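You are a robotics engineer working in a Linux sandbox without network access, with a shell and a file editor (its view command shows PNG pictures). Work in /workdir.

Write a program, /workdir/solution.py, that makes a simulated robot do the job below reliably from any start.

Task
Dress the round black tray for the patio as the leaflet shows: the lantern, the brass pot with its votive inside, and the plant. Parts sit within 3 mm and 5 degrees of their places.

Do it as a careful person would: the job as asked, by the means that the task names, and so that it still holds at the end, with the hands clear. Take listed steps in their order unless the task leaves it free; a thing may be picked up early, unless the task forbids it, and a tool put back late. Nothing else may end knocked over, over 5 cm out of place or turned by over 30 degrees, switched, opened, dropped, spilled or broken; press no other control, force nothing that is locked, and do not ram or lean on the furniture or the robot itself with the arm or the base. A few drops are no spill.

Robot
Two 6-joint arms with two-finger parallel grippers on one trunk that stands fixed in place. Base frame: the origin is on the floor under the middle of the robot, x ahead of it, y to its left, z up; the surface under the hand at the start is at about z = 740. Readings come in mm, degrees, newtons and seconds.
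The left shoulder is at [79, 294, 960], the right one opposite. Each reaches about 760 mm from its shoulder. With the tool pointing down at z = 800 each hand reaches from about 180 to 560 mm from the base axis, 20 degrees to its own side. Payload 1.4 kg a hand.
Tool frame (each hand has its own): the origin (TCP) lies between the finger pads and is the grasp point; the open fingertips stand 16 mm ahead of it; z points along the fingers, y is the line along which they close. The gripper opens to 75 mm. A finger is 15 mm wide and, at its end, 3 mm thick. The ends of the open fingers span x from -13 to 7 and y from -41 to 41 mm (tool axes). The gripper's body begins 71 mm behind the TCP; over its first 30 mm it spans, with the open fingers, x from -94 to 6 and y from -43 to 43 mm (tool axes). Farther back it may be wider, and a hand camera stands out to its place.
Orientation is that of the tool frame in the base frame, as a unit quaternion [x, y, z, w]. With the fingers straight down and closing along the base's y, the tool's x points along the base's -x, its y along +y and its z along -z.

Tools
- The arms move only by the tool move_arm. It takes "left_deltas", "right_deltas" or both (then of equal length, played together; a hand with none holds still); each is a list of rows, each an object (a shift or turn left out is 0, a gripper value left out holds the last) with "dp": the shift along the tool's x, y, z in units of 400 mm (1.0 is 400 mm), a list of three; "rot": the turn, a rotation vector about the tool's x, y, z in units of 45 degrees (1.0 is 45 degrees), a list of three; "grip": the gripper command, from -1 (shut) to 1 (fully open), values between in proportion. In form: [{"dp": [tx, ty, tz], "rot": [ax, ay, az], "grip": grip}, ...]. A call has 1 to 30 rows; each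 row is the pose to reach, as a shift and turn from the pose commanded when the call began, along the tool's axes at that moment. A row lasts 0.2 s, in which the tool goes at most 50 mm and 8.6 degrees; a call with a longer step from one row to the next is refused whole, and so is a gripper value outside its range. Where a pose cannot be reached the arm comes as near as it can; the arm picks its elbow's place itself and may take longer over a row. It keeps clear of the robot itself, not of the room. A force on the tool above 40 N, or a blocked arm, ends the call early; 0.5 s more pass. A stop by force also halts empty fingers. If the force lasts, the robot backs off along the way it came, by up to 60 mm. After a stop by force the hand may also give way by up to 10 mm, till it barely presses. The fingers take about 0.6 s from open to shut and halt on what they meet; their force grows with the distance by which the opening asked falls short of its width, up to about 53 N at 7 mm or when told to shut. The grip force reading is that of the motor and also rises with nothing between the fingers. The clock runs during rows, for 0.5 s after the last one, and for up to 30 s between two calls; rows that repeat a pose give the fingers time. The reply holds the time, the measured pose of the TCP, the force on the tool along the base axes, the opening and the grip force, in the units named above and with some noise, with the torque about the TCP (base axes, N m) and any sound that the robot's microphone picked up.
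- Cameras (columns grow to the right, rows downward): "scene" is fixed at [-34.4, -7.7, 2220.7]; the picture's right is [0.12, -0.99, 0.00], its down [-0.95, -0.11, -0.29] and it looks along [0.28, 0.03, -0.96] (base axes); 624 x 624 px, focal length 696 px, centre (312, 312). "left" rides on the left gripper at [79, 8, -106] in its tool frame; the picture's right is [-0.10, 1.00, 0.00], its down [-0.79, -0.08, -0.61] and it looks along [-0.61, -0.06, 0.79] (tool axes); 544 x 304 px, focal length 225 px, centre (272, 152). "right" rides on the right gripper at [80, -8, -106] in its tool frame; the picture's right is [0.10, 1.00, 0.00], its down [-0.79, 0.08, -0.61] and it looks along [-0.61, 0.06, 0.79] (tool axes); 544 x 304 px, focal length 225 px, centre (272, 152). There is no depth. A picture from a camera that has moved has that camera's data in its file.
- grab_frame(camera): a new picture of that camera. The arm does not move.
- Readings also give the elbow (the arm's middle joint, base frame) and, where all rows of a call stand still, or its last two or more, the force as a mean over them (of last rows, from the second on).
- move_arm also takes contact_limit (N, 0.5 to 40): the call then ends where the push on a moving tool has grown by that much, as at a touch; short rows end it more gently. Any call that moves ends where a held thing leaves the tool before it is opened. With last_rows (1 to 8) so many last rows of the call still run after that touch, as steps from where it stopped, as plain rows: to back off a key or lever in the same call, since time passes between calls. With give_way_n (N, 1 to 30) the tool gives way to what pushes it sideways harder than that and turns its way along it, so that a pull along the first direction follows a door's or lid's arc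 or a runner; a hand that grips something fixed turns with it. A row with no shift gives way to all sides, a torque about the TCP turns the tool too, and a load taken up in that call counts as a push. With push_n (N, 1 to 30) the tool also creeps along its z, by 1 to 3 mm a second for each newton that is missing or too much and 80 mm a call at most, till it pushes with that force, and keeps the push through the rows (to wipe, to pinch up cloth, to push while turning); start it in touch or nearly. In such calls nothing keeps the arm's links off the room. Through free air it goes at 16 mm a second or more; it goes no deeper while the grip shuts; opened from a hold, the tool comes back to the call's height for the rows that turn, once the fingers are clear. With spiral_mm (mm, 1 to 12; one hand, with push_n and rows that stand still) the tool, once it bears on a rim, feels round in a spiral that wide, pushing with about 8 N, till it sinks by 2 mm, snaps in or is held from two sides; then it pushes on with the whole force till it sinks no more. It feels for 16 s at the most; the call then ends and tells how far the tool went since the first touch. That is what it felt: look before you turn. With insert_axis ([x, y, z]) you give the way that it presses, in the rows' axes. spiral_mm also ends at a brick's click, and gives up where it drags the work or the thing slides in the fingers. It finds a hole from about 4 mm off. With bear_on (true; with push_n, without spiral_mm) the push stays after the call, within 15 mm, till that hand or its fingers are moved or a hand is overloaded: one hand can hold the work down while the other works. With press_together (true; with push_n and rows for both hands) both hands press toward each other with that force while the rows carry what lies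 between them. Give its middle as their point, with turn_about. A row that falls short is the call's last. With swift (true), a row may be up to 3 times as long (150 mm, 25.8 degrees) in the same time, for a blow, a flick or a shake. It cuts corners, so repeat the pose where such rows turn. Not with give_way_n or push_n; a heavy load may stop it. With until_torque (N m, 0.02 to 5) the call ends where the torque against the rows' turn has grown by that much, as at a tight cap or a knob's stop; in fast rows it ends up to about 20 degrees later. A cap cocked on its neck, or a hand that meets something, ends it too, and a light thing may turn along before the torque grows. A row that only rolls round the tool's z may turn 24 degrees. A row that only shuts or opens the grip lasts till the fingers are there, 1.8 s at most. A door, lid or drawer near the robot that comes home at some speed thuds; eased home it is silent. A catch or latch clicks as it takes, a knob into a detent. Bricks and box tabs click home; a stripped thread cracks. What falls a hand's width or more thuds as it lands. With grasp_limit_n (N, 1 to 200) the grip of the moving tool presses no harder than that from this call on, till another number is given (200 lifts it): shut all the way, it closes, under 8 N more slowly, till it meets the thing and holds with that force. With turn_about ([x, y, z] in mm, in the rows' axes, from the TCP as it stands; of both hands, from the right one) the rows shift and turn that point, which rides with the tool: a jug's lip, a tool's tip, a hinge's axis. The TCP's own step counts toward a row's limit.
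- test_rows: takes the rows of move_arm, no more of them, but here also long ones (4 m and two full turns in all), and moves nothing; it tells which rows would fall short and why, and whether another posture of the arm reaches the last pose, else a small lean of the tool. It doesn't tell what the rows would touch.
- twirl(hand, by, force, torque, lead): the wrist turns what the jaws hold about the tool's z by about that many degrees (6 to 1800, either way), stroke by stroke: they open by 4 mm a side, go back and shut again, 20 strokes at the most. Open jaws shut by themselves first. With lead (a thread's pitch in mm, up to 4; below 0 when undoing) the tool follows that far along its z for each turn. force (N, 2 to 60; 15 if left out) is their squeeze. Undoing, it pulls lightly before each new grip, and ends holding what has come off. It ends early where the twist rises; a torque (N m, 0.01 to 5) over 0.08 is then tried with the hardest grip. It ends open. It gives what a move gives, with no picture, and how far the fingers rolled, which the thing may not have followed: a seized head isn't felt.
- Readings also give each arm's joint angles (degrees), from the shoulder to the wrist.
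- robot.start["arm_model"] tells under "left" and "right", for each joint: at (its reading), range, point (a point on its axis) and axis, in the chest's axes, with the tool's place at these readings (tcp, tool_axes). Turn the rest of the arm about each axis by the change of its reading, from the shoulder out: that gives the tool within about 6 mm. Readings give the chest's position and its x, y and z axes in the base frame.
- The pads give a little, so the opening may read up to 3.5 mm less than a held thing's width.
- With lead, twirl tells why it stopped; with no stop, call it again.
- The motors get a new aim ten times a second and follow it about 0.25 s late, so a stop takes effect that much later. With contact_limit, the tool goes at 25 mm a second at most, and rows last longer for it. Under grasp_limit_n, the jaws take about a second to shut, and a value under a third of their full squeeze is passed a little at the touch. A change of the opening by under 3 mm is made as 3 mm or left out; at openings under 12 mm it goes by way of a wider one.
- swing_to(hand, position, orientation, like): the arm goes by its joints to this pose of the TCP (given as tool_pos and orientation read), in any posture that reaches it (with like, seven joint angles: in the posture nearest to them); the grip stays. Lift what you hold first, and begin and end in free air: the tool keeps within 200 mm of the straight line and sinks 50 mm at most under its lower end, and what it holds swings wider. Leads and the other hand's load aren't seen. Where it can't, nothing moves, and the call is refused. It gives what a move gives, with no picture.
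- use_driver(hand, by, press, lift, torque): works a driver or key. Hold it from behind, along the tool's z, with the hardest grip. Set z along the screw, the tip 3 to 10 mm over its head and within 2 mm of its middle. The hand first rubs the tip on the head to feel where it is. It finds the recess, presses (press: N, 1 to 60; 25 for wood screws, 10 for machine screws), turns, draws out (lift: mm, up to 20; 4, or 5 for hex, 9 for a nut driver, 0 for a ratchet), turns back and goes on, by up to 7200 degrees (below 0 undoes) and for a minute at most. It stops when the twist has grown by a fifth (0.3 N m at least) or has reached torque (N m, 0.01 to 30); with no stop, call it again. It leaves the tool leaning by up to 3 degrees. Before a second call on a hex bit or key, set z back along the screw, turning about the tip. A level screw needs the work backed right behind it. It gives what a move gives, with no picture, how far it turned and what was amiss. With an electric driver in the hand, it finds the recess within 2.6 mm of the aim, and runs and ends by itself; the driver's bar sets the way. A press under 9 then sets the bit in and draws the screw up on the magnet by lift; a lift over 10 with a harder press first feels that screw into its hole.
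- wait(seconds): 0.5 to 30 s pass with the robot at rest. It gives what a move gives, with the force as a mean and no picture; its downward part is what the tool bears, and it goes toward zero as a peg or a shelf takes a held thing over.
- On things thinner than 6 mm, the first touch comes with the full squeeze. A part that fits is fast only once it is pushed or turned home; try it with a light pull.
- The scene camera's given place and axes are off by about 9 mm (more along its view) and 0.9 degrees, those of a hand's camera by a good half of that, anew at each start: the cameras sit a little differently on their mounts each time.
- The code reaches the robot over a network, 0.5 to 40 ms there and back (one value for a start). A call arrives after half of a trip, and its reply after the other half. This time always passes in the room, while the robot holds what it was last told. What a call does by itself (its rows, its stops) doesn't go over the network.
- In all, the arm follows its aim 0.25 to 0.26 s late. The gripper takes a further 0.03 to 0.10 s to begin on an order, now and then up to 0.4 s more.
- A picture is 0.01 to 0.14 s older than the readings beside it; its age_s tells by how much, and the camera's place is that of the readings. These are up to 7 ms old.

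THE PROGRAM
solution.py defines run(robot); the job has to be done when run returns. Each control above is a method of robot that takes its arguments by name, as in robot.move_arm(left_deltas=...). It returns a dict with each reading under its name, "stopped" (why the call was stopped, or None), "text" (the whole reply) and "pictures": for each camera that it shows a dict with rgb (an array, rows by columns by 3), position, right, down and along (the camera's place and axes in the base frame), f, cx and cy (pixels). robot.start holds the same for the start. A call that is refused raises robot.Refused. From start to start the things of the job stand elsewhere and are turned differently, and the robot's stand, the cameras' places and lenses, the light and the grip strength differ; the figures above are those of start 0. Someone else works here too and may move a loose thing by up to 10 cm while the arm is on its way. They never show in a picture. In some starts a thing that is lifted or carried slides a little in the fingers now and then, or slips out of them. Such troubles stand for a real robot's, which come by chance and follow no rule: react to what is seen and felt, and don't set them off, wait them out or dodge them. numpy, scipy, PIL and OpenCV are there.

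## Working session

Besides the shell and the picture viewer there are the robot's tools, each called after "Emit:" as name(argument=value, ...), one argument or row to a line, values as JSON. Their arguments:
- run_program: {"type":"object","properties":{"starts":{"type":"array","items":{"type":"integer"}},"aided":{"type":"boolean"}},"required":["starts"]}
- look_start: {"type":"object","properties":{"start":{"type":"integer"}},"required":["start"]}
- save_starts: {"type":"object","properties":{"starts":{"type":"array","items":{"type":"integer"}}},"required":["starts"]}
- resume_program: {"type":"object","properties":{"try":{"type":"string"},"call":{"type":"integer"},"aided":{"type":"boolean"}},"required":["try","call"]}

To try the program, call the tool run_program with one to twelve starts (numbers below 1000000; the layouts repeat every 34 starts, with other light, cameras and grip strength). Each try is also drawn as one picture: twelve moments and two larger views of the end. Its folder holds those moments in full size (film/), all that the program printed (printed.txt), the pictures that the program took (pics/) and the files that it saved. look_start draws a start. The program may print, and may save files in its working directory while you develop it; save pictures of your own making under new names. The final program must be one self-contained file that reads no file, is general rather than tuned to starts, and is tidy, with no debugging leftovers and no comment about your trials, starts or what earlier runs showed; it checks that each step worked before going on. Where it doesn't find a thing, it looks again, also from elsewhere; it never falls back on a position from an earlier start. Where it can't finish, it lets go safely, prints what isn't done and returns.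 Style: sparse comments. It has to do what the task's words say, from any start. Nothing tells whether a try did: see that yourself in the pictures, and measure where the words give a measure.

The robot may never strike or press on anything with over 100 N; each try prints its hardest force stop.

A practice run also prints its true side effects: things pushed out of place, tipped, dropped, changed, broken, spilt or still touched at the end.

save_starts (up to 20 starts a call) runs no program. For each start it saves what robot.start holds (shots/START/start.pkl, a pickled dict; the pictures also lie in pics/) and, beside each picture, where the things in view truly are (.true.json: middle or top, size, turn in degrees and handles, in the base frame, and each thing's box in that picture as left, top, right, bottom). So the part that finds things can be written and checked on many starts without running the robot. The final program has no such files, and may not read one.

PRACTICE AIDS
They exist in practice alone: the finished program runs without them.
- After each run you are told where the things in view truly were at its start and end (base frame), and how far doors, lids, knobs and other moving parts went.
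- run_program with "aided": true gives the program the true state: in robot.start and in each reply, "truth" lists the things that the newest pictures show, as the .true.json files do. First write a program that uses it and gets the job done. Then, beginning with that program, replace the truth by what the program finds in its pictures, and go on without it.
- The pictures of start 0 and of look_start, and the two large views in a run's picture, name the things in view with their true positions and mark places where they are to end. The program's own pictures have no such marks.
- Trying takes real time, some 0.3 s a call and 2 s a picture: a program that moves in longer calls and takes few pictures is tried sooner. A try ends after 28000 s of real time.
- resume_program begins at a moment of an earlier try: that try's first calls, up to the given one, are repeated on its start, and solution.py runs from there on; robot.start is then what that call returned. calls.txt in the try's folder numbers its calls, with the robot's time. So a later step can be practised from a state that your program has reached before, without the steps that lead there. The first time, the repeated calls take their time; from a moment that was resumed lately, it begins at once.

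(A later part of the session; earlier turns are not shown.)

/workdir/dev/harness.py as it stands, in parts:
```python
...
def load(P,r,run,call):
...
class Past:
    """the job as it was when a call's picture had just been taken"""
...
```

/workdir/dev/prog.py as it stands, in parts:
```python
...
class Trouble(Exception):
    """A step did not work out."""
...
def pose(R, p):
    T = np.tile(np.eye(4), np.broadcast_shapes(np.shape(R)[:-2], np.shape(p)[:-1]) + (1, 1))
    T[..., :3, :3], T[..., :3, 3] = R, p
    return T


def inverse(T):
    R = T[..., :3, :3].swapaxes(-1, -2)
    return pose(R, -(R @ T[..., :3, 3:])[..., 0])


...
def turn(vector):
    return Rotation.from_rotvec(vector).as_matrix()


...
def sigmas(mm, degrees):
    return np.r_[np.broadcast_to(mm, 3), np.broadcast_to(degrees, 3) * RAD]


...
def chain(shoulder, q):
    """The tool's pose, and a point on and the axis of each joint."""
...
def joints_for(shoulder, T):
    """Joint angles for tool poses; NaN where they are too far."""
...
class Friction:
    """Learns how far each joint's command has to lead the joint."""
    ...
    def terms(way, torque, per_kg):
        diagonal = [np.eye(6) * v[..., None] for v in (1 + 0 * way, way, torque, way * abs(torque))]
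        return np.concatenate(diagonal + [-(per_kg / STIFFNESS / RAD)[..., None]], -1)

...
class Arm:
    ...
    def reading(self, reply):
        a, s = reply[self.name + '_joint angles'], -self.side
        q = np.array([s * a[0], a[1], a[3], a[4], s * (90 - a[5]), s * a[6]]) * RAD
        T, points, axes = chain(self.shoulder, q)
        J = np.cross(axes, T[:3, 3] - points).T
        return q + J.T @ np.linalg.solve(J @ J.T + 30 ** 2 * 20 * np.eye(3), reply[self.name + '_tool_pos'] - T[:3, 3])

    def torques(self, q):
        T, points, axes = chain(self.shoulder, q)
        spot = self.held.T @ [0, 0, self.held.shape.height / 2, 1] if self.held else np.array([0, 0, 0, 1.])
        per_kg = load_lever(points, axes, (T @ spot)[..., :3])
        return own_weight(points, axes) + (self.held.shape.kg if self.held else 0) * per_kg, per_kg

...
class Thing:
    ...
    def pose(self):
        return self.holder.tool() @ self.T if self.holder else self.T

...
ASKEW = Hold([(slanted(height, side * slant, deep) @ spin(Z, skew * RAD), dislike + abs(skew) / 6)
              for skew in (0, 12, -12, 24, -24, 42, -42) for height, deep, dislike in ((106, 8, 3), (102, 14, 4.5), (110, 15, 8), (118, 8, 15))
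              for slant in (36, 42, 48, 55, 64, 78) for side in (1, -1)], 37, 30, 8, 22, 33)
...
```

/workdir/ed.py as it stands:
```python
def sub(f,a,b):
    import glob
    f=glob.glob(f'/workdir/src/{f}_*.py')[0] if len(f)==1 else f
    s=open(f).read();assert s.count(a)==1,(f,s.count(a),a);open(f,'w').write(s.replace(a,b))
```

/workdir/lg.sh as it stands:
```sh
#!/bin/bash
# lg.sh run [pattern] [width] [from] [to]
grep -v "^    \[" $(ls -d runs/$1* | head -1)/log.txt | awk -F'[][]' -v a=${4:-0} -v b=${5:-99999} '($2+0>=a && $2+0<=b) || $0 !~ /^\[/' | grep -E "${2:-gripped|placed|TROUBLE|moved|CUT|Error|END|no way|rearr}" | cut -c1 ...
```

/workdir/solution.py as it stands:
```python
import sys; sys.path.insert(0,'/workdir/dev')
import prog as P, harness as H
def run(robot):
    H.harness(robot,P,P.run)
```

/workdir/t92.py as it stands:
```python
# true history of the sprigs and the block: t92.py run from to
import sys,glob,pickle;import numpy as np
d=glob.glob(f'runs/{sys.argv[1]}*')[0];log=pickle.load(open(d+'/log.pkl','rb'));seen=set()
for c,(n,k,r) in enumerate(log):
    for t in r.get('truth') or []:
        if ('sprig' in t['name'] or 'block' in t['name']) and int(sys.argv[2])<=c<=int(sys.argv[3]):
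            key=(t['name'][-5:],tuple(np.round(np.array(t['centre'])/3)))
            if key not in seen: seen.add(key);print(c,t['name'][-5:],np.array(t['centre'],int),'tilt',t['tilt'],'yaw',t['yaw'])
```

```bash
cd /workdir && python - <<'E'
from ed import sub
sub('g','(4, 6, 12 if hold is ASKEW else 7)','(4, 5, 6, 7 + self.setbacks)')
E
python build.py dev; nproc; (OMP_NUM_THREADS=1 python t77.py 1 14 23 11 12 29 31 8 10 3 33 > tmp/t77a.txt 2>&1 &) ; OMP_NUM_THREADS=1 python t92.py 034_start333 0 2000 | grep block; ./lg.sh 034_start333 "gripped sprig|placed sprig|TROUBLE|rearr|lifted sprig" 150; echo; ./lg.sh 034_start316 "TROUBLE|UNSTACK|placed|rearr" 150
```

```text
2
0 block [ 407 -466  760] tilt 0 yaw -77.0
431 block [ 404 -461  760] tilt 0 yaw -73.0
433 block [ 401 -458  760] tilt 0 yaw -70.0
435 block [ 396 -457  760] tilt 0 yaw -67.0
443 block [ 392 -455  760] tilt 0 yaw -64.0
444 block [ 391 -453  760] tilt 0 yaw -63.0
488 block [ 389 -458  760] tilt 0 yaw -65.0
702 block [ 388 -459  760] tilt 0 yaw -65.0
[100] TROUBLE Trouble('the planter is not in its place')
[383] gripped sprig 35.3
[386] lifted sprig 35.3 [-2.89 -0.09  7.61 -0.1  -3.39  0.5 ]
[421] TROUBLE Trouble('the right arm was stopped')
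[426] placed sprig
[441] TROUBLE Trouble('the fingers are not around the sprig')
[447] rearrange 3.38 7 False
[457] TROUBLE Trouble('the sprig is not where it was')
[494] gripped sprig 35.0
[497] lifted sprig 35.0 [-0.97  0.28  6.48 -0.04 -0.26  0.08]
[538] placed sprig
[542] TROUBLE Trouble('the sprig cannot be made out')
[561] rearrange 3.14 37 False
[570] gripped sprig 35.3
[573] lifted sprig 35.3 [ 0.88 -0.11 -1.83 -0.25  0.5  -1.03]
[598] gripped sprig 35.0
[601] lifted sprig 35.0 [ 3.23 -0.05  4.6  -0.81 -0.24  0.02]
[681] placed sprig
[700] gripped sprig 34.6
[703] lifted sprig 34.6 [-7.37  1.16  2.99 -0.61 -3.49  0.72]
[739] placed sprig

[93] placed planter [('planter', np.float64(0.6))]
[97] TROUBLE Trouble('the pot is not where it was')
[141] placed pot [('pot', np.float64(1.0))]
[184] placed lantern base [('lantern base', np.float64(0.3))]
[212] placed votive [('pot', np.float64(2.0)), ('votive', np.float64(1.6))]
[258] placed candle [('lantern base', np.float64(0.6)), ('candle', np.float64(1.7))]
[356] TROUBLE Trouble('the sleeve does not go into its place')
[432] placed sleeve [('lantern base', np.float64(1.2)), ('candle', np.float64(0.4)), ('sleeve', np.float64(0.7))]
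[471] placed pot lid [('pot', np.float64(1.5)), ('votive', np.float64(2.0)), ('pot lid', np.float64(1.2))]
[525] placed lantern lid [('lantern base', np.float64(1.2)), ('candle', np.float64(0.6)), ('sleeve', np.float64(1.9)), ('lantern lid', np.float64(0.4)
[592] placed sprig
[645] placed sprig
[649] rearrange 2.2 37 False
[655] TROUBLE Trouble('the sprig is not where it was')
[676] rearrange 3.46 37 False
[753] placed sprig
[758] rearrange 4.88 7 False
[825] placed sprig
```

```bash
cd /workdir && ./lg.sh 034_start333 "." 200 405 460 | cut -c1-200 | head -90; grep -n "^    \[4[2-4][0-9]\]" runs/034_start333/log.txt | cut -c1-200 | head -30; ls runs/034_start333/v4[2-5]*
```

```text
[405] look 178 left plar:185/96 sprg:34/91 tray:27/100 land:129/74 potd:81/94 lane:36/100 slee:46/70 sprg:18/94
[405]      | planter true [ 345 -150  794] t0 y-90 err [ 8.   1.4 -0.5] t0.2 | sprig true [ 370 -125  900] t1 y65 err [ 7.7  1.7 -1.1] t0.2
[405] over sprig [ 0.48  0.9  40.87] 0.18
[407] look 179 left plar:161/96 sprg:22/73 tray:27/96 land:129/78 potd:80/94 lane:36/100 slee:47/79 sprg:14/100
[407]      | planter true [ 345 -150  794] t0 y-90 err [ 8.   1.4 -0.5] t0.2 | sprig true [ 370 -125  884] t1 y64 err [ 8.   0.4 -1.1] t0.5
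[407] over sprig [ 1.24 -0.42 24.88] 0.53
[409] look 180 left plar:133/96 sprg:16/69 tray:27/93 land:130/77 potd:80/91 lane:36/100 slee:47/70
[409]      | planter true [ 345 -150  794] t0 y-90 err [ 8.   1.4 -0.5] t0.2 | sprig true [ 370 -124  872] t1 y64 err [ 8.   0.1 -1.5] t0.1
[409] over sprig [ 0.69  0.11 12.53] 0.08
[410] release 50
[414] look 181 right leat:27/78 land:61/36 slee:71/59
[414]      | planter true [ 345 -150  794] t0 y-90 err [ 8.   1.4 -0.5] t0.2
[416] look 182 right leat:25/88 land:62/19 slee:78/56
[416]      | planter true [ 345 -150  794] t0 y-90 err [ 8.   1.4 -0.5] t0.2
[416] nudge -3.5 [-3.48 -0.23 -0.35]
[418] look 183 right leat:23/91 land:62/18 slee:79/61
[418]      | planter true [ 345 -150  794] t0 y-90 err [ 8.   1.4 -0.5] t0.2
[418] nudge 0.2 [-0.89 -1.37 -1.6 ]
[420] look 184 right leat:23/87 land:63/17 slee:78/59
[420]      | planter true [ 345 -150  794] t0 y-90 err [ 8.   1.4 -0.5] t0.2
[420] nudge 0.2 [-0.02 -0.23 -0.44]
[421] CUT right None ['right hand out of reach, approached as far as the arm can']
[421] TROUBLE Trouble('the right arm was stopped')
[426] look 185 right plar:225/100 tray:117/98 leat:29/93 land:154/94 potd:91/70 lane:38/100 slee:36/61
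[426]      | planter true [ 345 -150  794] t0 y-90 err [ 8.   1.4 -0.5] t0.2
[426] leafy [0.77 0.93 0.33 0.92]
[426] placed sprig
[426] choose sprig None inf pitch None
[426] choose sprig right 6.13 pitch 62.0
[428] look 186 right sprg:38/92 tray:17/100 leat:16/100 plar:21/100
[428]      | sprig true [ 551 -335  762] t90 y-31 err [ 8.6  2.2 -0.3] t90.2
[430] look 187 right sprg:34/97 tray:53/83 leat:48/98 lane:20/100 slee:18/61
[430]      | sprig true [ 551 -335  762] t90 y-31 err [ 8.9  1.8 -0.6] t90.1
[430] choose sprig right 6.6 pitch 62.0
[432] look 188 right sprg:42/100 tray:23/74
[432]      | sprig true [ 551 -335  762] t90 y-31 err [ 8.6  2.  -0.3] t89.7
[434] look 189 right sprg:42/100 tray:23/65
[434]      | sprig true [ 551 -335  762] t90 y-31 err [ 8.5  2.1 -0.2] t89.7
[436] moved sprig 0.0 1.0 [-9.23 -0.86  1.32  0.01 -0.   -0.01]
[436] look 190 right sprg:36/100 tray:15/20
[436]      | sprig true [ 543 -330  763] t90 y-31 err [ 8.5  1.9 -1.2] t89.7
[436] at grasp [ -0.71 -10.22   0.74   0.54   1.16  -0.88]
[438] look 191 right sprg:36/100 tray:15/13
[438]      | sprig true [ 543 -330  763] t90 y-31 err [ 8.8  1.8 -1.2] t89.7
[438] at grasp [-6.77 -6.99  2.48  0.2   0.26 -1.16]
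[440] look 192 right sprg:36/100 tray:16/75
[440]      | sprig true [ 543 -330  763] t90 y-31 err [ 8.4  2.4 -1.1] t89.7
[440] at grasp [-7.73 -6.56  1.02  0.52  1.46 -1.11]
[441] TROUBLE Trouble('the fingers are not around the sprig')
[443] choose sprig None inf pitch None
[443] choose sprig None inf pitch None
[445] look 193 right sprg:35/97 blok:47/4
[445]      | sprig true [ 543 -330  763] t90 y-31 err [ 8.4  1.9 -1.1] t89.7
[447] look 194 right sprg:36/100 blok:29/10
[447]      | sprig true [ 543 -330  763] t90 y-31 err [ 8.5  1.9 -1.1] t89.7
[447] rearrange 3.38 7 False
[449] look 195 right sprg:46/96 tray:47/85 lane:32/100
[449]      | sprig true [ 543 -330  763] t90 y-31 err [ 8.1  1.3 -1.1] t89.7
[451] look 196 right sprg:31/97 tray:32/66 lane:18/100
[451]      | sprig true [ 543 -330  763] t90 y-31 err [ 8.1  1.2 -1.1] t89.7
[453] moved sprig 0.0 0.66 [ -2.42 -13.96  -9.48  -1.37   4.98  -6.94]
[453] look 197 right sprg:47/66 tray:23/13
[453]      | sprig true [ 555 -336  760] t76 y-30 err [  0.4 -13.6   2. ] t89.6
[453] at grasp [-5.68 14.57  0.21 -0.44  0.19 -8.76]
[455] moved sprig 0.05 0.96 [ 8.38  6.87  2.93 -1.39  4.82 -6.97]
[455] look 198 right sprg:54/96 tray:15/73
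[455]      | sprig true [ 550 -345  762] t90 y-14 err [7.3 1.6 0.7] t89.2
[455] at grasp [-7.49 -7.79 -4.23  0.2   0.92 -8.37]
[457] moved sprig 0.0 1.0 [23.22  2.86 -2.62 -0.09  0.31 -0.42]
[457] look 199 right sprg:37/100 tray:14/100
[457]      | sprig true [ 526 -340  762] t90 y-14 err [9.  0.8 1. ] t89.2
[457] TROUBLE Trouble('the sprig is not where it was')
911:    [421] go left 1 [ 141.13  519.21 1036.62] [72. -5. 95. 80.  0.  0.]
912:    [423] play l 35 q [72.18 -4.82 94.99 79.81 -0.21  0.4 ] err [ 0.18  0.18 -0.01 -0.19 -0.21  0.4 ] way [ 1  1 -1 -1  1  1]
913:    [423] go right 2 [330.3  -93.13 969.81] [ 53.93  11.18 100.74  66.28 -19.76 -73.22]
914:    [425] play r 39 q [ 53.97  10.38 101.68  66.99 -19.32 -72.1 ] err [ 0.04 -0.8   0.93  0.71  0.44  1.11] way [ 1 -1  1 -1 -1 -1]
921:    [426] go right 2 [ 542.84 -293.93  849.7 ] [  8.53  45.1   74.52  50.2  -10.7  -60.44]
922:    [427] play r 20 q [  8.29  43.69  77.21  49.41 -10.7  -60.3 ] err [-0.24 -1.41  2.69 -0.79 -0.    0.14] way [ 1  1  1 -1  1  1]
925:    [428] go right 1 [ 535.64 -313.41  854.41] [  1.43  35.38  88.72  33.82  -0.6  -36.55]
926:    [429] play r 9 q [  0.67  34.28  90.48  33.69  -0.81 -36.7 ] err [-0.76 -1.11  1.76 -0.12 -0.21 -0.15] way [-1 -1  1 -1  1  1]
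930:    [430] go right 2 [ 557.7  -359.27  825.12] [-21.7   60.19  59.11  66.83  30.84 101.12]
931:    [431] play r 29 q [-22.82  58.77  62.41  65.72  30.6   99.4 ] err [-1.12 -1.42  3.29 -1.11 -0.24 -1.72] way [-1  1  1 -1  1 -1]
934:    [433] play r 8 q [-22.24  59.38  65.82  61.33  30.59 101.59] err [-0.91 -1.12  2.47 -0.58  0.07 -0.42] way [ 1  1  1 -1  0  1]
937:    [435] play r 14 q [-22.26  61.68  70.01  55.42  30.59 102.  ] err [-1.05 -1.21  2.13  0.39  0.09 -0.11] way [ 1  1  1 -1  0  1]
942:    [437] play r 6 q [-22.14  59.2   74.53  52.33  30.59 102.19] err [-1.14 -1.42  2.27 -0.38  0.03 -0.13] way [ 1 -1  1 -1  0  1]
946:    [439] play r 6 q [-22.05  60.18  73.09  54.1   30.19 102.  ] err [-1.06 -0.81  1.45  0.85 -0.31  0.04] way [ 1  1 -1  1 -1  0]
950:    [441] play r 6 q [-22.01  60.11  73.2   53.7   30.19 102.  ] err [-1.06 -0.79  1.33  0.73 -0.05  0.15] way [ 1  1 -1 -1  1  0]
952:    [443] play r 13 q [-23.33  56.29  69.72  62.22  30.19 101.3 ] err [-0.76 -0.81  2.16 -0.32  0.04 -0.53] way [-1 -1 -1  1  0 -1]
955:    [443] go right 3 [ 541.52 -380.29  843.57] [-22.42  55.79  59.8   61.62  25.08  55.33]
956:    [444] play r 19 q [-23.14  54.7   62.59  60.99  25.02  55.  ] err [-0.72 -1.08  2.8  -0.62 -0.06 -0.33] way [-1  1  1 -1  1 -1]
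959:    [445] go right 1 [ 547.46 -371.33  849.44] [-19.05  57.15  53.41  62.95  23.67  28.69]
960:    [446] play r 10 q [-19.51  55.94  56.71  61.88  23.59  28.9 ] err [-0.46 -1.21  3.29 -1.07 -0.08  0.21] way [ 1  1 -1 -1  1 -1]
964:    [447] go right 1 [ 562.49 -292.75  809.99] [  5.91  57.79  58.16  57.13  -4.5  -52.63]
965:    [448] play r 28 q [  5.98  56.68  61.6   56.01  -4.61 -52.2 ] err [ 0.07 -1.11  3.44 -1.12 -0.11  0.43] way [ 1  1  1 -1 -1 -1]
runs/034_start333/v420.jpg
runs/034_start333/v426.jpg
runs/034_start333/v428.jpg
runs/034_start333/v430.jpg
runs/034_start333/v432.jpg
runs/034_start333/v434.jpg
runs/034_start333/v436.jpg
runs/034_start333/v438.jpg
runs/034_start333/v440.jpg
runs/034_start333/v445.jpg
runs/034_start333/v447.jpg
runs/034_start333/v449.jpg
runs/034_start333/v451.jpg
runs/034_start333/v453.jpg
runs/034_start333/v455.jpg
runs/034_start333/v457.jpg
```

```bash
cd /workdir && grep -c "CUT" runs/03[1-4]*/log.txt runs/02[5-8]*/log.txt 2>/dev/null | grep -v ":0"; grep -h "CUT" runs/03[1-4]*/log.txt runs/02[5-8]*/log.txt | cut -d' ' -f2- | sort | uniq -c; cat > t120.py <<'E'
import sys,pickle,glob;import numpy as np
sys.path[:0]=['dev'];import prog as P,harness as H
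from scipy.spatial.transform import Rotation as Ro
np.set_printoptions(precision=1,suppress=True,linewidth=200)
log=pickle.load(open(glob.glob(f'runs/{sys.argv[1]}*')[0]+'/log.pkl','rb'));c0=int(sys.argv[2])
def T(r): return P.pose(Ro.from_quat(r['right_orientation']).as_matrix(),np.array(r['right_tool_pos']))
cmd=T(log[0][2])
for c,(n,k,r) in enumerate(log):
    if n=='move_arm' and 'right_deltas' in k:
        row=k['right_deltas'][-1];cmd=cmd@P.pose(Ro.from_rotvec(np.array(row['rot'])*45*P.RAD).as_matrix(),np.array(row['dp'])*400)
        if c0-8<=c<=c0+26: print(c,len(k['right_deltas']),'cmd(a)-meas in tool',P.gap(P.inverse(T(r))@cmd,np.eye(4))/P.sigmas(1,1),np.array(r['right_joint angles']))
    if c==c0: print(r['text'][:900]);print(k)
E
python t120.py 034_start333 421 | cut -c1-1500; cat src/h_sprigs.py
```

```text
runs/031_start209/log.txt:1
runs/031_start216/log.txt:1
runs/033_start304/log.txt:2
runs/034_start312/log.txt:1
runs/034_start333/log.txt:1
runs/025_start111/log.txt:5
runs/025_start114/log.txt:1
runs/026_start127/log.txt:1
runs/027_start131/log.txt:2
runs/028_start197/log.txt:1
runs/028_start200/log.txt:1
      1 CUT left stopped in row 10 (left hand): the held thing left the tool; the commanded pose is now the measured one []
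      1 CUT left stopped in row 17 (left hand): the held thing left the tool; the commanded pose is now the measured one []
      1 CUT left stopped in row 19 (left hand): the held thing left the tool; the commanded pose is now the measured one []
      1 CUT left stopped in row 22 (left hand): the held thing left the tool; the commanded pose is now the measured one []
      1 CUT left stopped in row 27 (left hand): the held thing left the tool; the commanded pose is now the measured one []
      1 CUT left stopped in row 28 (left hand): the held thing left the tool; the commanded pose is now the measured one []
      1 CUT left stopped in row 6 (left hand): the held thing left the tool; the commanded pose is now the measured one []
      1 CUT left stopped in row 8 (left hand): the held thing left the tool; the commanded pose is now the measured one []
      1 CUT left stopped in row 9 (left hand): the held thing left the tool; the commanded pose is now the measured one []
      1 CUT right None ['right hand out of reach, approached as far as the arm can']
      1 CUT right stopped in row 10 (right hand): the held thing left the tool; the commanded pose is now the measured one []
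      1 CUT right stopped in row 15 (right hand): the held thing left the tool; the commanded pose is now the measured one []
      1 CUT right stopped in row 18 (right hand): the held thing left the tool; the commanded pose is now the measured one []
      1 CUT right stopped in row 6 (right hand): the held thing left the tool; the commanded pose is now the measured one []
      1 CUT right stopped in row 7 (right hand): the held thing left the tool; the commanded pose is now the measured one []
      1 CUT right stopped in row 8 (right hand): the held thing left the tool; the commanded pose is now the measured one []
      1 CUT right stopped in row 9 (right hand): the held thing left the tool; the commanded pose is now the measured one []
413 6 cmd(a)-meas in tool [-1.2  0.7 -0.5 -0.1 -0.3  0.2] [ 55.2  -3.7   0.  164.  -44.3 141.7  21.8]
415 5 cmd(a)-meas in tool [-5.7  4.9  3.1 -0.8 -0.4  0.3] [ 52.8  -1.4   0.  163.2 -46.9 139.5  19.8]
417 5 cmd(a)-meas in tool [ 0.7  1.6  2.7 -0.2  0.7 -1.2] [ 51.9  -1.1   0.  163.  -46.7 138.5  19.3]
419 5 cmd(a)-meas in tool [-5.8  1.4  1.   0.9 -0.4  1. ] [ 52.   -1.2   0.  162.7 -46.4 138.6  19.4]
421 8 cmd(a)-meas in tool [  3.4  -5.1 -12.6   0.6   0.3  -0.2] [ 55.8  -5.5   0.  163.9 -41.3 142.   21.9]
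time_s: 767.8
left_tool_pos: [333.8, -13.7, 925.7]
left_orientation: [-0.234, 0.837, -0.494, -0.012]
left_contact_force: [-5.0, 1.6, 1.1]
left_ft_torque: [-0.05, -0.03, 0.11]
left_width: 74.9
left_grasp_force: 0.0
left_joint angles: [29.7, 12.5, 0.0, 133.5, -15.3, 51.7, 79.0]
left_elbow: [126.8, 262.1, 1218.1]
right_tool_pos: [323.5, -127.8, 894.6]
right_orientation: [-0.004, 0.8, 0.003, 0.6]
right_contact_force: [5.8, 3.8, -3.8]
right_ft_torque: [0.01, -0.04, 0.11]
right_width: 32.3
right_grasp_force: 0.1
right_joint angles: [55.8, -5.5, 0.0, 163.9, -41.3, 142.0, 21.9]
right_elbow: [57.2, -304.2, 1223.0]
right hand out of reach, approached as far as the arm can: row 7 (row 7: the arm would meet the robot's body; short by 7.0 mm and 0.0 degrees)
right joints allow a turn about the tool's z of: [0.0, -150.0]
chest position: [-0.2, -0.0, 960.1]
chest axes: [[1.0, 0.0, 0.0], [0.0, 1.0, 0.0]
{'right_deltas': [{'dp': [0.01990506128267384, -0.01528024976002353, -0.014395980594913453], 'rot': [-0.0065000986356180505, 0.016185182908437304, -0.0244247919915294], 'grip': -0.1466666666666666}, {'dp': [0.020720349451314915, -0.015544373195518553, -0.02497476966696368], 'rot': [-0.006615703768604006, 0.01631697500876465, -0.02542981915476305], 'grip': -0.1466666666666666}, {'dp': [0.02151741438435806, -0.015833522351734144, -0.035533592353287735], 'rot': [-0.00672036290684416, 0.016406422032399975, -0.0264566422525236], 'grip': -0.1466666666666666}, {'dp': [0.022294638987198995, -0.01614715676437637, -0.04607178523509645], 'rot': [-0.006814124688375843, 0.01645065297231607, -0.02750449199805715], 'grip': -0.1466666666666666}, {'dp': [0.023050200630937923, -0.01648468815113386, -0.056588752362597375], 'rot': [-0.006897105715297942, 0.016446638576973732, -0.028572410410048404], 'grip':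 -0.1466666666666666}, {'dp': [0.023782050738259387, -0.016845487789568344, -0.06708397993673257], 'rot': [-0.006969503185531603, 0.01639118928861526, -0.029659235685568736], 'grip': -0.1466666666666666}, {'dp': [0.024487892740183384, -0.017228896154904447, -0.07755705154813379], 'rot': [-0.007031610063563814, 0.016280953757654745, -0.030763587850487592], 'grip': -0.1466666666666666}, {'dp': [0.024487892740183384, -0.017228896154904447, -0.07755705154813379], 'rot': [-0.007031610063563814, 0.016280953757654745, -0.030763587850487592], 'grip': -0.1466666666666666}]}
424 30 cmd(a)-meas in tool [ 0.8  6.3 -4.5 -0.1  2.  -2.6] [ 44.5   9.8   0.   99.   65.1  93.5 -51.6]
425 9 cmd(a)-meas in tool [-1.6  4.8 -9.1  2.1  0.7 -1.2] [ 54.   10.4   0.  101.7  67.  109.3 -72.1]
427 20 cmd(a)-meas in tool [ 2.1 14.1 11.  -1.3  0.1  0.4] [  8.3  43.7   0.   77.2  49.4 100.7 -60.3]
429 9 cmd(a)-meas in tool [  0.7  -0.8 -14.    0.8  -2.3   1.1] [  0.7  34.3   0.   90.5  33.7  90.8 -36.7]
431 29 cmd(a)-meas in tool [-10.8  -5.9   8.    1.3   0.6   1.3] [-22.8  58.8   0.   62.4  65.7  59.4  99.4]
433 8 cmd(a)-meas in tool [-10.6  -9.1  13.8   1.4  -0.8   1.4] [-22.2  59.4   0.   65.8  61.3  59.4 101.6]
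435 14 cmd(a)-meas in tool [-10.8  -9.4  16.9   1.2  -0.8   0.7] [-22.2  61.7   0.   70.   55.4  59.4 102. ]
437 6 cmd(a)-meas in tool [ 7.  -5.8 -7.8 -1.3 -0.2 -1. ] [-22.1  59.2   0.   74.5  52.3  59.4 102.2]
439 6 cmd(a)-meas in tool [-7.1 -8.7 10.7  1.  -1.3 -0.6] [-22.   60.2   0.   73.1  54.1  59.8 102. ]
441 6 cmd(a)-meas in tool [-1.4 -3.9  9.6 -0.1  0.6 -1.6] [-22.   60.1   0.   73.2  53.7  59.8 102. ]
442 6 cmd(a)-meas in tool [ -7.7 -10.3  -4.1   0.1  -0.4   0. ] [-22.4  59.9   0.   73.4  53.9  59.8 102.1]
443 13 cmd(a)-meas in tool [  5.2  -3.5 -24.3  -2.3   0.1  -1.5] [-23.3  56.3   0.   69.7  62.2  59.8 101.3]
444 19 cmd(a)-meas in tool [ -1.9 -13.5   8.9   0.6   1.3   0.1] [-23.2  54.7   0.   62.6  61.   65.   55. ]
446 10 cmd(a)-meas in tool [ 2.6 -0.5  4.7 -0.9  0.2 -1.9] [-19.5  55.9   0.   56.7  61.9  66.4  28.9]


# ---------------------------------------------------------------- sprigs

FINGERTIP = np.array([-4.5, 0, 16])


class Gardener(Hands):
    """Sprigs are planted with a slanted grip on their leaves, while the other hand watches."""

    def holes(self):
        """The planter's holes as seats, the farthest first."""
        seats = [Seat(self.planter, hole - [0, 0, SPRIG_DEPTH], SPRIG_DEPTH, SPRIG_DEPTH + 22) for hole in HOLES]
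        return sorted(seats, key=lambda seat: -seat.spot() @ [2, 1, 0])

    def lookouts(self, arm, tool, mouth):
        """Readings for the other arm to watch a hole from, from two sides if there is room."""
        watcher, now = self.other(arm), arm.q
        probes = mouth + np.array([[0, 0, 2], [0, 0, 14], [0, 0, 30]])
        arm.q = arm.solve(self.aim(arm, tool, mouth + [0, 0, 3]))
        posts = [list(itertools.islice(self.viewpoints(watcher, probes, 175, 48, bearing * RAD, row=70), 4)) for bearing in (60, 200, 135)]
        arm.q = now
        return [some for some in posts if some]

    def plant(self, arm, seat):
        """Sets the held sprig into a hole. It is let go only once it has gone well in."""
        sprig, watcher = arm.held, self.other(arm)
        for tool in self.approaches(arm, seat):
            if posts := self.lookouts(arm, tool, seat.spot() + [0, 0, SPRIG_DEPTH]):
                break
        else:
            raise Trouble('the hole cannot be watched')

        def move(height, aside=0.):
            above = sprig.spot()[Z] - seat.spot()[Z] - SPRIG_DEPTH
            touching = min(height, above) < 2
            if touching and height > max(above, 0):
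                arm.glide(shift(z=height + 2 - above) @ arm.tool(), touching=True)
            arm.glide(self.aim(arm, tool, seat.spot() + aside + [0, 0, SPRIG_DEPTH + height]), touching=height < 2)
            if touching:
                self.planter.loosen((.2, .2, 0), (0, 0, .2))
            self.check_load(arm, .15, .7 + touching, self.planter, eye=watcher)
            beside, above = seat.miss(sprig)
            return beside, above - SPRIG_DEPTH

        def enters(depth):
            beside, above = move(-depth)
            return beside < 2.5 and above < 4 - depth

        def take_bearings(mm, degrees):
            self.check_load(arm, mm, degrees, self.planter)
            seen = 0
            for some in posts:
                try:
                    self.go_to_any(watcher, some)
                except Trouble:
                    continue
                self.check_load(arm, 0, 0, self.planter, eye=watcher)
                seat.miss(sprig)  # dbg
                seen += 1
            if not seen:
                raise Trouble('the hole cannot be watched')
            posts.reverse()

        aside = 7 * unit((seat.spot() - self.planter.spot()) * [1, 1, 0])
        self.go(arm, arm.solve(self.aim(arm, tool, seat.spot() + aside + [0, 0, SPRIG_DEPTH + 32])))
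        take_bearings(1, 3)
        move(16, aside)
        for attempt in range(6):
            if attempt > 1:
                move(24)
                take_bearings(1.5, 4)
            move(10)
            for more in (0, .2, .4, .6):
                if move(6)[0] < 1 + more:
                    break
            if enters(9) and enters(21):
                break
        else:
            raise Trouble('the sprig does not go into its hole')
        self.leave_upright(arm, seat, self.aim(arm, tool, seat.spot()))
        view = self.look(watcher, self.planter, sprig)
        self.park(watcher)
        return view

    def leave_upright(self, arm, seat, tool):
        """A sprig may tip to any side in its hole. So it is let go leaning toward the hand, and then nudged upright."""
        sprig, ahead, drift = arm.held, unit(tool[:3, 2] * [1, 1, 0]), np.zeros(3)

        def fork(depth):
            """The tool pose in which the half-shut fingertips are this deep in the leaves of an upright sprig."""
            return pose(tool[:3, :3], seat.spot() + [0, 0, 108] + (depth - 16) * ahead) @ shift(*-FINGERTIP)

        pivot = seat.spot() + [0, 0, SPRIG_DEPTH / 2]
        with contextlib.suppress(Trouble):
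            arm.glide(pose(turn(3.3 * RAD * np.cross(ahead, UP)), pivot) @ shift(*-pivot - [0, 0, .5]) @ tool, touching=True)
        sprig.hand_to(None)
        dbg('release', 50)
        arm.grip(arm.hold.width + 13)
        arm.hold = None
        self.socket(sprig, seat.spot())
        arm.glide(fork(-14), 4.)
        arm.grip(32)
        self.look(arm, self.planter)
        for depth in -3.5, .2, .2, .2:
            arm.glide(shift(*-drift) @ fork(depth))
            self.look(arm, self.planter)
            off = gap(arm.tool() @ shift(*FINGERTIP), fork(depth) @ shift(*FINGERTIP))[:3]
            dbg('nudge', depth, off @ np.c_[ahead, np.cross(UP, ahead), UP] + [depth, 0, 0])
            if depth + off @ ahead > -.7:
                break
            drift += .6 * np.clip(off, -2.5, 2.5)
        arm.glide(arm.tool() @ shift(z=-25), 4.)

    def shows_planted(self, sprig, views):
        """Whether a sprig shows in its hole: in these pictures, or else in closer ones."""
        if any(self.leafy(view, sprig) for view in views):
            return True
        self.park(self.left)
        for slant in 5, 25, 40:
            self.view_from(self.right, sprig.spot() + [0, 0, LEAVES], 210, slant, through=self.sprigs)
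            if self.leafy(self.look(self.right, self.planter), sprig):
                return True
        return False
```

```bash
cd /workdir && cat tmp/t77a.txt; cat > t121.py <<'E'
# which command does the robot keep after a move that fell short?
import sys,pickle,glob;import numpy as np
sys.path[:0]=['dev'];import prog as P,harness as H
from scipy.spatial.transform import Rotation as Ro
from scipy.optimize import least_squares
np.set_printoptions(precision=1,suppress=True,linewidth=200)
past=H.Past('034_start333');log=past.log
job,_,_=past.at(420);arm=job.right;arm.held=None
def T(r): return P.pose(Ro.from_quat(r['right_orientation']).as_matrix(),np.array(r['right_tool_pos']))
def step(row): return P.pose(Ro.from_rotvec(np.array(row['rot'])*45*P.RAD).as_matrix(),np.array(row['dp'])*400)
moves=[(c,k['right_deltas'],r) for c,(n,k,r) in enumerate(log) if n=='move_arm' and 'right_deltas' in k]
def res(x,c0,c1,out=None):
    cmd=P.chain(arm.shoulder,arm.reading(log[0][2]))[0];o=[]
    for c,rows,r in moves:
        prev=cmd@step(rows[max(len(rows)-3,0)]);cmd=cmd@step(rows[-1])
        if c==c0: cmd=cmd@P.pose(P.turn(x[3:]*P.RAD),x[:3]);print(P.gap(P.inverse(cmd)@T(r),np.eye(4))/P.sigmas(1,1)) if out else 0
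        if c0<c<c1 and len(rows)>6 and len(rows)!=30:
            u,v,q=P.joints_for(arm.shoulder,cmd),P.joints_for(arm.shoulder,prev),arm.reading(r);way=np.sign(u-v)
            e=(u-q)/P.RAD-P.Friction.terms(way,*arm.torques(q))@arm.friction.x
            o.append(np.nan_to_num(e*(abs(u-v)>.05*P.RAD)))
    return np.ravel(o)
for c0,c1 in ((moves[3][0],420),(421,740)):
    f=least_squares(res,np.zeros(6),args=(c0,c1),loss='soft_l1',f_scale=.3,diff_step=None,x_scale=1);print(c0,'D',f.x,'rms',np.sqrt((f.fun**2).mean()),'at 0',np.sqrt((res(np.zeros(6),c0,c1,1)**2).mean()))
E
OMP_NUM_THREADS=1 python t121.py; grep -h "out of reach, appr" -r runs/*/calls.txt runs/*/printed.txt 2>/dev/null | head
```

```text
14 17 287 r1.8 OK r2.8 OK r5.9 OK r5.5 OK
23 19 296 r2.6 OK r3.5 OK r3.7 OK r5.7 OK
11 14 266 OK r2.4 OK r3.0 OK r12.3A OK
[-1.2 -2.5  0.5  1.7  0.7 -1.6]
24 D [ 0.1  0.7 -0.9  0.1 -0.1  0. ] rms 0.27545769792953645 at 0 0.3159348339737869
[-3.3  5.1 12.4 -0.7 -0.4  0.1]
421 D [-2.   1.   7.3 -0.1 -0.1  0. ] rms 0.21937003796441917 at 0 1.3424424547760208
```

```bash
cd /workdir && grep -h "out of reach, appr" runs/*/log.txt | wc -l; grep -l "out of reach, appr" runs/*/log.txt; for f in $(grep -l "out of reach, appr" runs/*/log.txt); do d=$(dirname $f); [ -f $d/log.pkl ] && python - $d <<'E'
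import sys,pickle
log=pickle.load(open(sys.argv[1]+'/log.pkl','rb'))
for c,(n,k,r) in enumerate(log):
    for key in r:
        if 'out of reach' in key: print(sys.argv[1],c,len(k.get('right_deltas') or k.get('left_deltas')),key[:10],str(r[key])[:300],'dt',round(r['time_s']-[x[2]['time_s'] for x in log[:c] if 'time_s' in x[2]][-1],1))
E
done 2>&1 | head -20; cat tmp/t77a.txt
```

```text
3
runs/014_start0/log.txt
runs/016_start0/log.txt
runs/034_start333/log.txt
runs/014_start0 6 6 right hand row 5 (row 5: the arm would meet the robot's body; short by 9.0 mm and 2.0 degrees) dt 1.6
runs/016_start0 6 8 right hand row 6 (row 6: the arm would meet the robot's body; short by 4.0 mm and 2.0 degrees) dt 1.9
runs/034_start333 421 8 right hand row 7 (row 7: the arm would meet the robot's body; short by 7.0 mm and 0.0 degrees) dt 2.1
14 17 287 r1.8 OK r2.8 OK r5.9 OK r5.5 OK
23 19 296 r2.6 OK r3.5 OK r3.7 OK r5.7 OK
11 14 266 OK r2.4 OK r3.0 OK r12.3A OK
12 22 291 r1.7 OK r1.7 OK r2.7 OK r2.6 OK
29 7 217 OK OK r3.3 OK OK
```

```bash
cd /workdir && python - <<'E'
from ed import sub
sub('c','''        if not done:
            raise Trouble(f'the {self.name} arm was stopped')
        if not touching:''','''        if not done:
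            if not self.reply['stopped']:
                self.command = q + commands[-1] - path[-1]  # a move that falls short keeps its lead
            raise Trouble(f'the {self.name} arm was stopped')
        if not touching:''')
E
OMP_NUM_THREADS=1 python t108.py 034 | cut -c1-200 | tail -50; ./lg.sh 034_start316 "over sleeve|TROUBLE|gripped sle" 150 258 432 | cut -c1-60 | paste - - -
```

```text
== votive 10 rim 1 seated 17 X 0 first-time 4
== candle 11 rim 3 seated 12 X 0 first-time 8
== sleeve 11 rim 13 seated 24 X 2 first-time 6
   034_start304 S1.2 r r r r S1.5 r r r S1.1 S0.3 
   034_start316 r r S4.3 S1.4 r S5.2 X S2.7 S2.2 S2.7 S1.6 S1.8 
   034_start329 S0.8 S8.3 X r S1.4 r r S0.7 S0.4 
== pot lid 10 rim 0 seated 19 X 0 first-time 2
== lantern lid 10 rim 0 seated 14 X 0 first-time 8
   034_start316 S1.5 S0.5 S1.6 S0.6 S1.5 
[268] gripped sleeve 6.5	[275] over sleeve [-4.49  0.08 23.29] 0.39	[277] over sleeve [-2.09  2.06 13.25] 0.45
[279] over sleeve [ 2.4  -0.49 14.25] 0.33	[281] over sleeve [-0.4   2.41 15.07] 0.17	[283] over sleeve [ 1.32 -0.49 14.8 ] 0.02
[285] over sleeve [ 3.85 -2.64  3.28] 0.94	[288] over sleeve [-1.25  0.51 99.45] 0.36	[290] over sleeve [-4.58  1.93 98.01] 2.37
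[293] over sleeve [ 0.66  2.01 17.74] 0.24	[295] over sleeve [-0.52 -0.08 14.91] 0.3	[297] over sleeve [ 0.49 -0.9   9.64] 0.5
[299] over sleeve [ 1.29 -0.88  9.29] 0.4	[302] over sleeve [-3.61  0.1  20.73] 0.84	[304] over sleeve [-1.68  0.39 12.74] 0.26
[306] over sleeve [-0.01  1.1  13.37] 0.21	[308] over sleeve [ 4.25 -0.41  2.44] 0.79	[311] over sleeve [-1.59  1.88 99.4 ] 0.33
[313] over sleeve [-5.87  2.35 98.89] 2.17	[316] over sleeve [ 0.49  1.1  25.64] 0.05	[318] over sleeve [-1.1   1.71 13.25] 0.18
[320] over sleeve [ 1.28 -0.45  1.5 ] 0.51	[323] over sleeve [-0.55  1.24 22.83] 0.27	[325] over sleeve [-1.55  0.96 12.85] 0.2
[327] over sleeve [ 0.13 -0.67  9.07] 0.2	[329] over sleeve [ 3.09 -3.72  4.12] 0.82	[332] over sleeve [-2.26 -0.   22.77] 0.42
[334] over sleeve [ 0.3   0.06 15.77] 0.18	[336] over sleeve [-0.59  0.55 13.4 ] 0.16	[338] over sleeve [ 4.17 -3.13  2.76] 1.79
[341] over sleeve [-2.92  1.5  24.29] 0.28	[343] over sleeve [-2.04  0.67 15.78] 0.27	[345] over sleeve [ 3.55 -2.97  4.84] 1.06
[348] over sleeve [-4.04  2.88 22.05] 1.2	[350] over sleeve [ 0.12 -1.34 15.2 ] 0.82	[352] over sleeve [-1.23  2.83 14.8 ] 0.06
[354] over sleeve [-0.13  1.29 15.17] 0.1	[356] over sleeve [ 3.8  -3.02  5.03] 1.07	[356] TROUBLE Trouble('the sleeve does not go into its place
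[373] gripped sleeve 5.9	[380] over sleeve [-1.61  0.68 24.24] 0.14	[382] over sleeve [-2.42  0.53 12.75] 0.53
[384] over sleeve [ 2.33 -3.45 14.11] 0.32	[386] over sleeve [-3.83  0.72 11.08] 0.63	[388] over sleeve [-3.52  0.37 10.7 ] 0.75
[390] over sleeve [ 2.25 -1.42  2.19] 0.18	[393] over sleeve [ -1.4    0.1  103.11] 0.67	[395] over sleeve [ -4.06   0.23 101.01] 1.63
[398] over sleeve [ 2.48  0.62 24.56] 0.8	[400] over sleeve [ 0.51 -3.91 12.85] 0.32	[402] over sleeve [-0.25 -1.68 14.71] 0.24
[404] over sleeve [ 2.07 -0.77  2.67] 0.44	[407] over sleeve [ 2.75 -3.13 25.78] 0.22	[409] over sleeve [-1.2  -0.76 12.5 ] 0.17
[411] over sleeve [ 0.04 -1.18 12.68] 0.14	[413] over sleeve [ 2.61 -0.68  2.59] 0.62	[416] over sleeve [  0.14  -3.25 106.73] 0.52
[418] over sleeve [ -2.98  -2.74 103.49] 1.71	[421] over sleeve [ 0.89  1.14 25.12] 0.74	[423] over sleeve [ 0.81 -3.28 15.82] 0.56
[425] over sleeve [ 1.11 -1.22 15.67] 0.52	[427] over sleeve [ 1.43 -0.73  2.49] 0.94	[432] over sleeve [ 1.08 -1.4   0.43] 0.13
```

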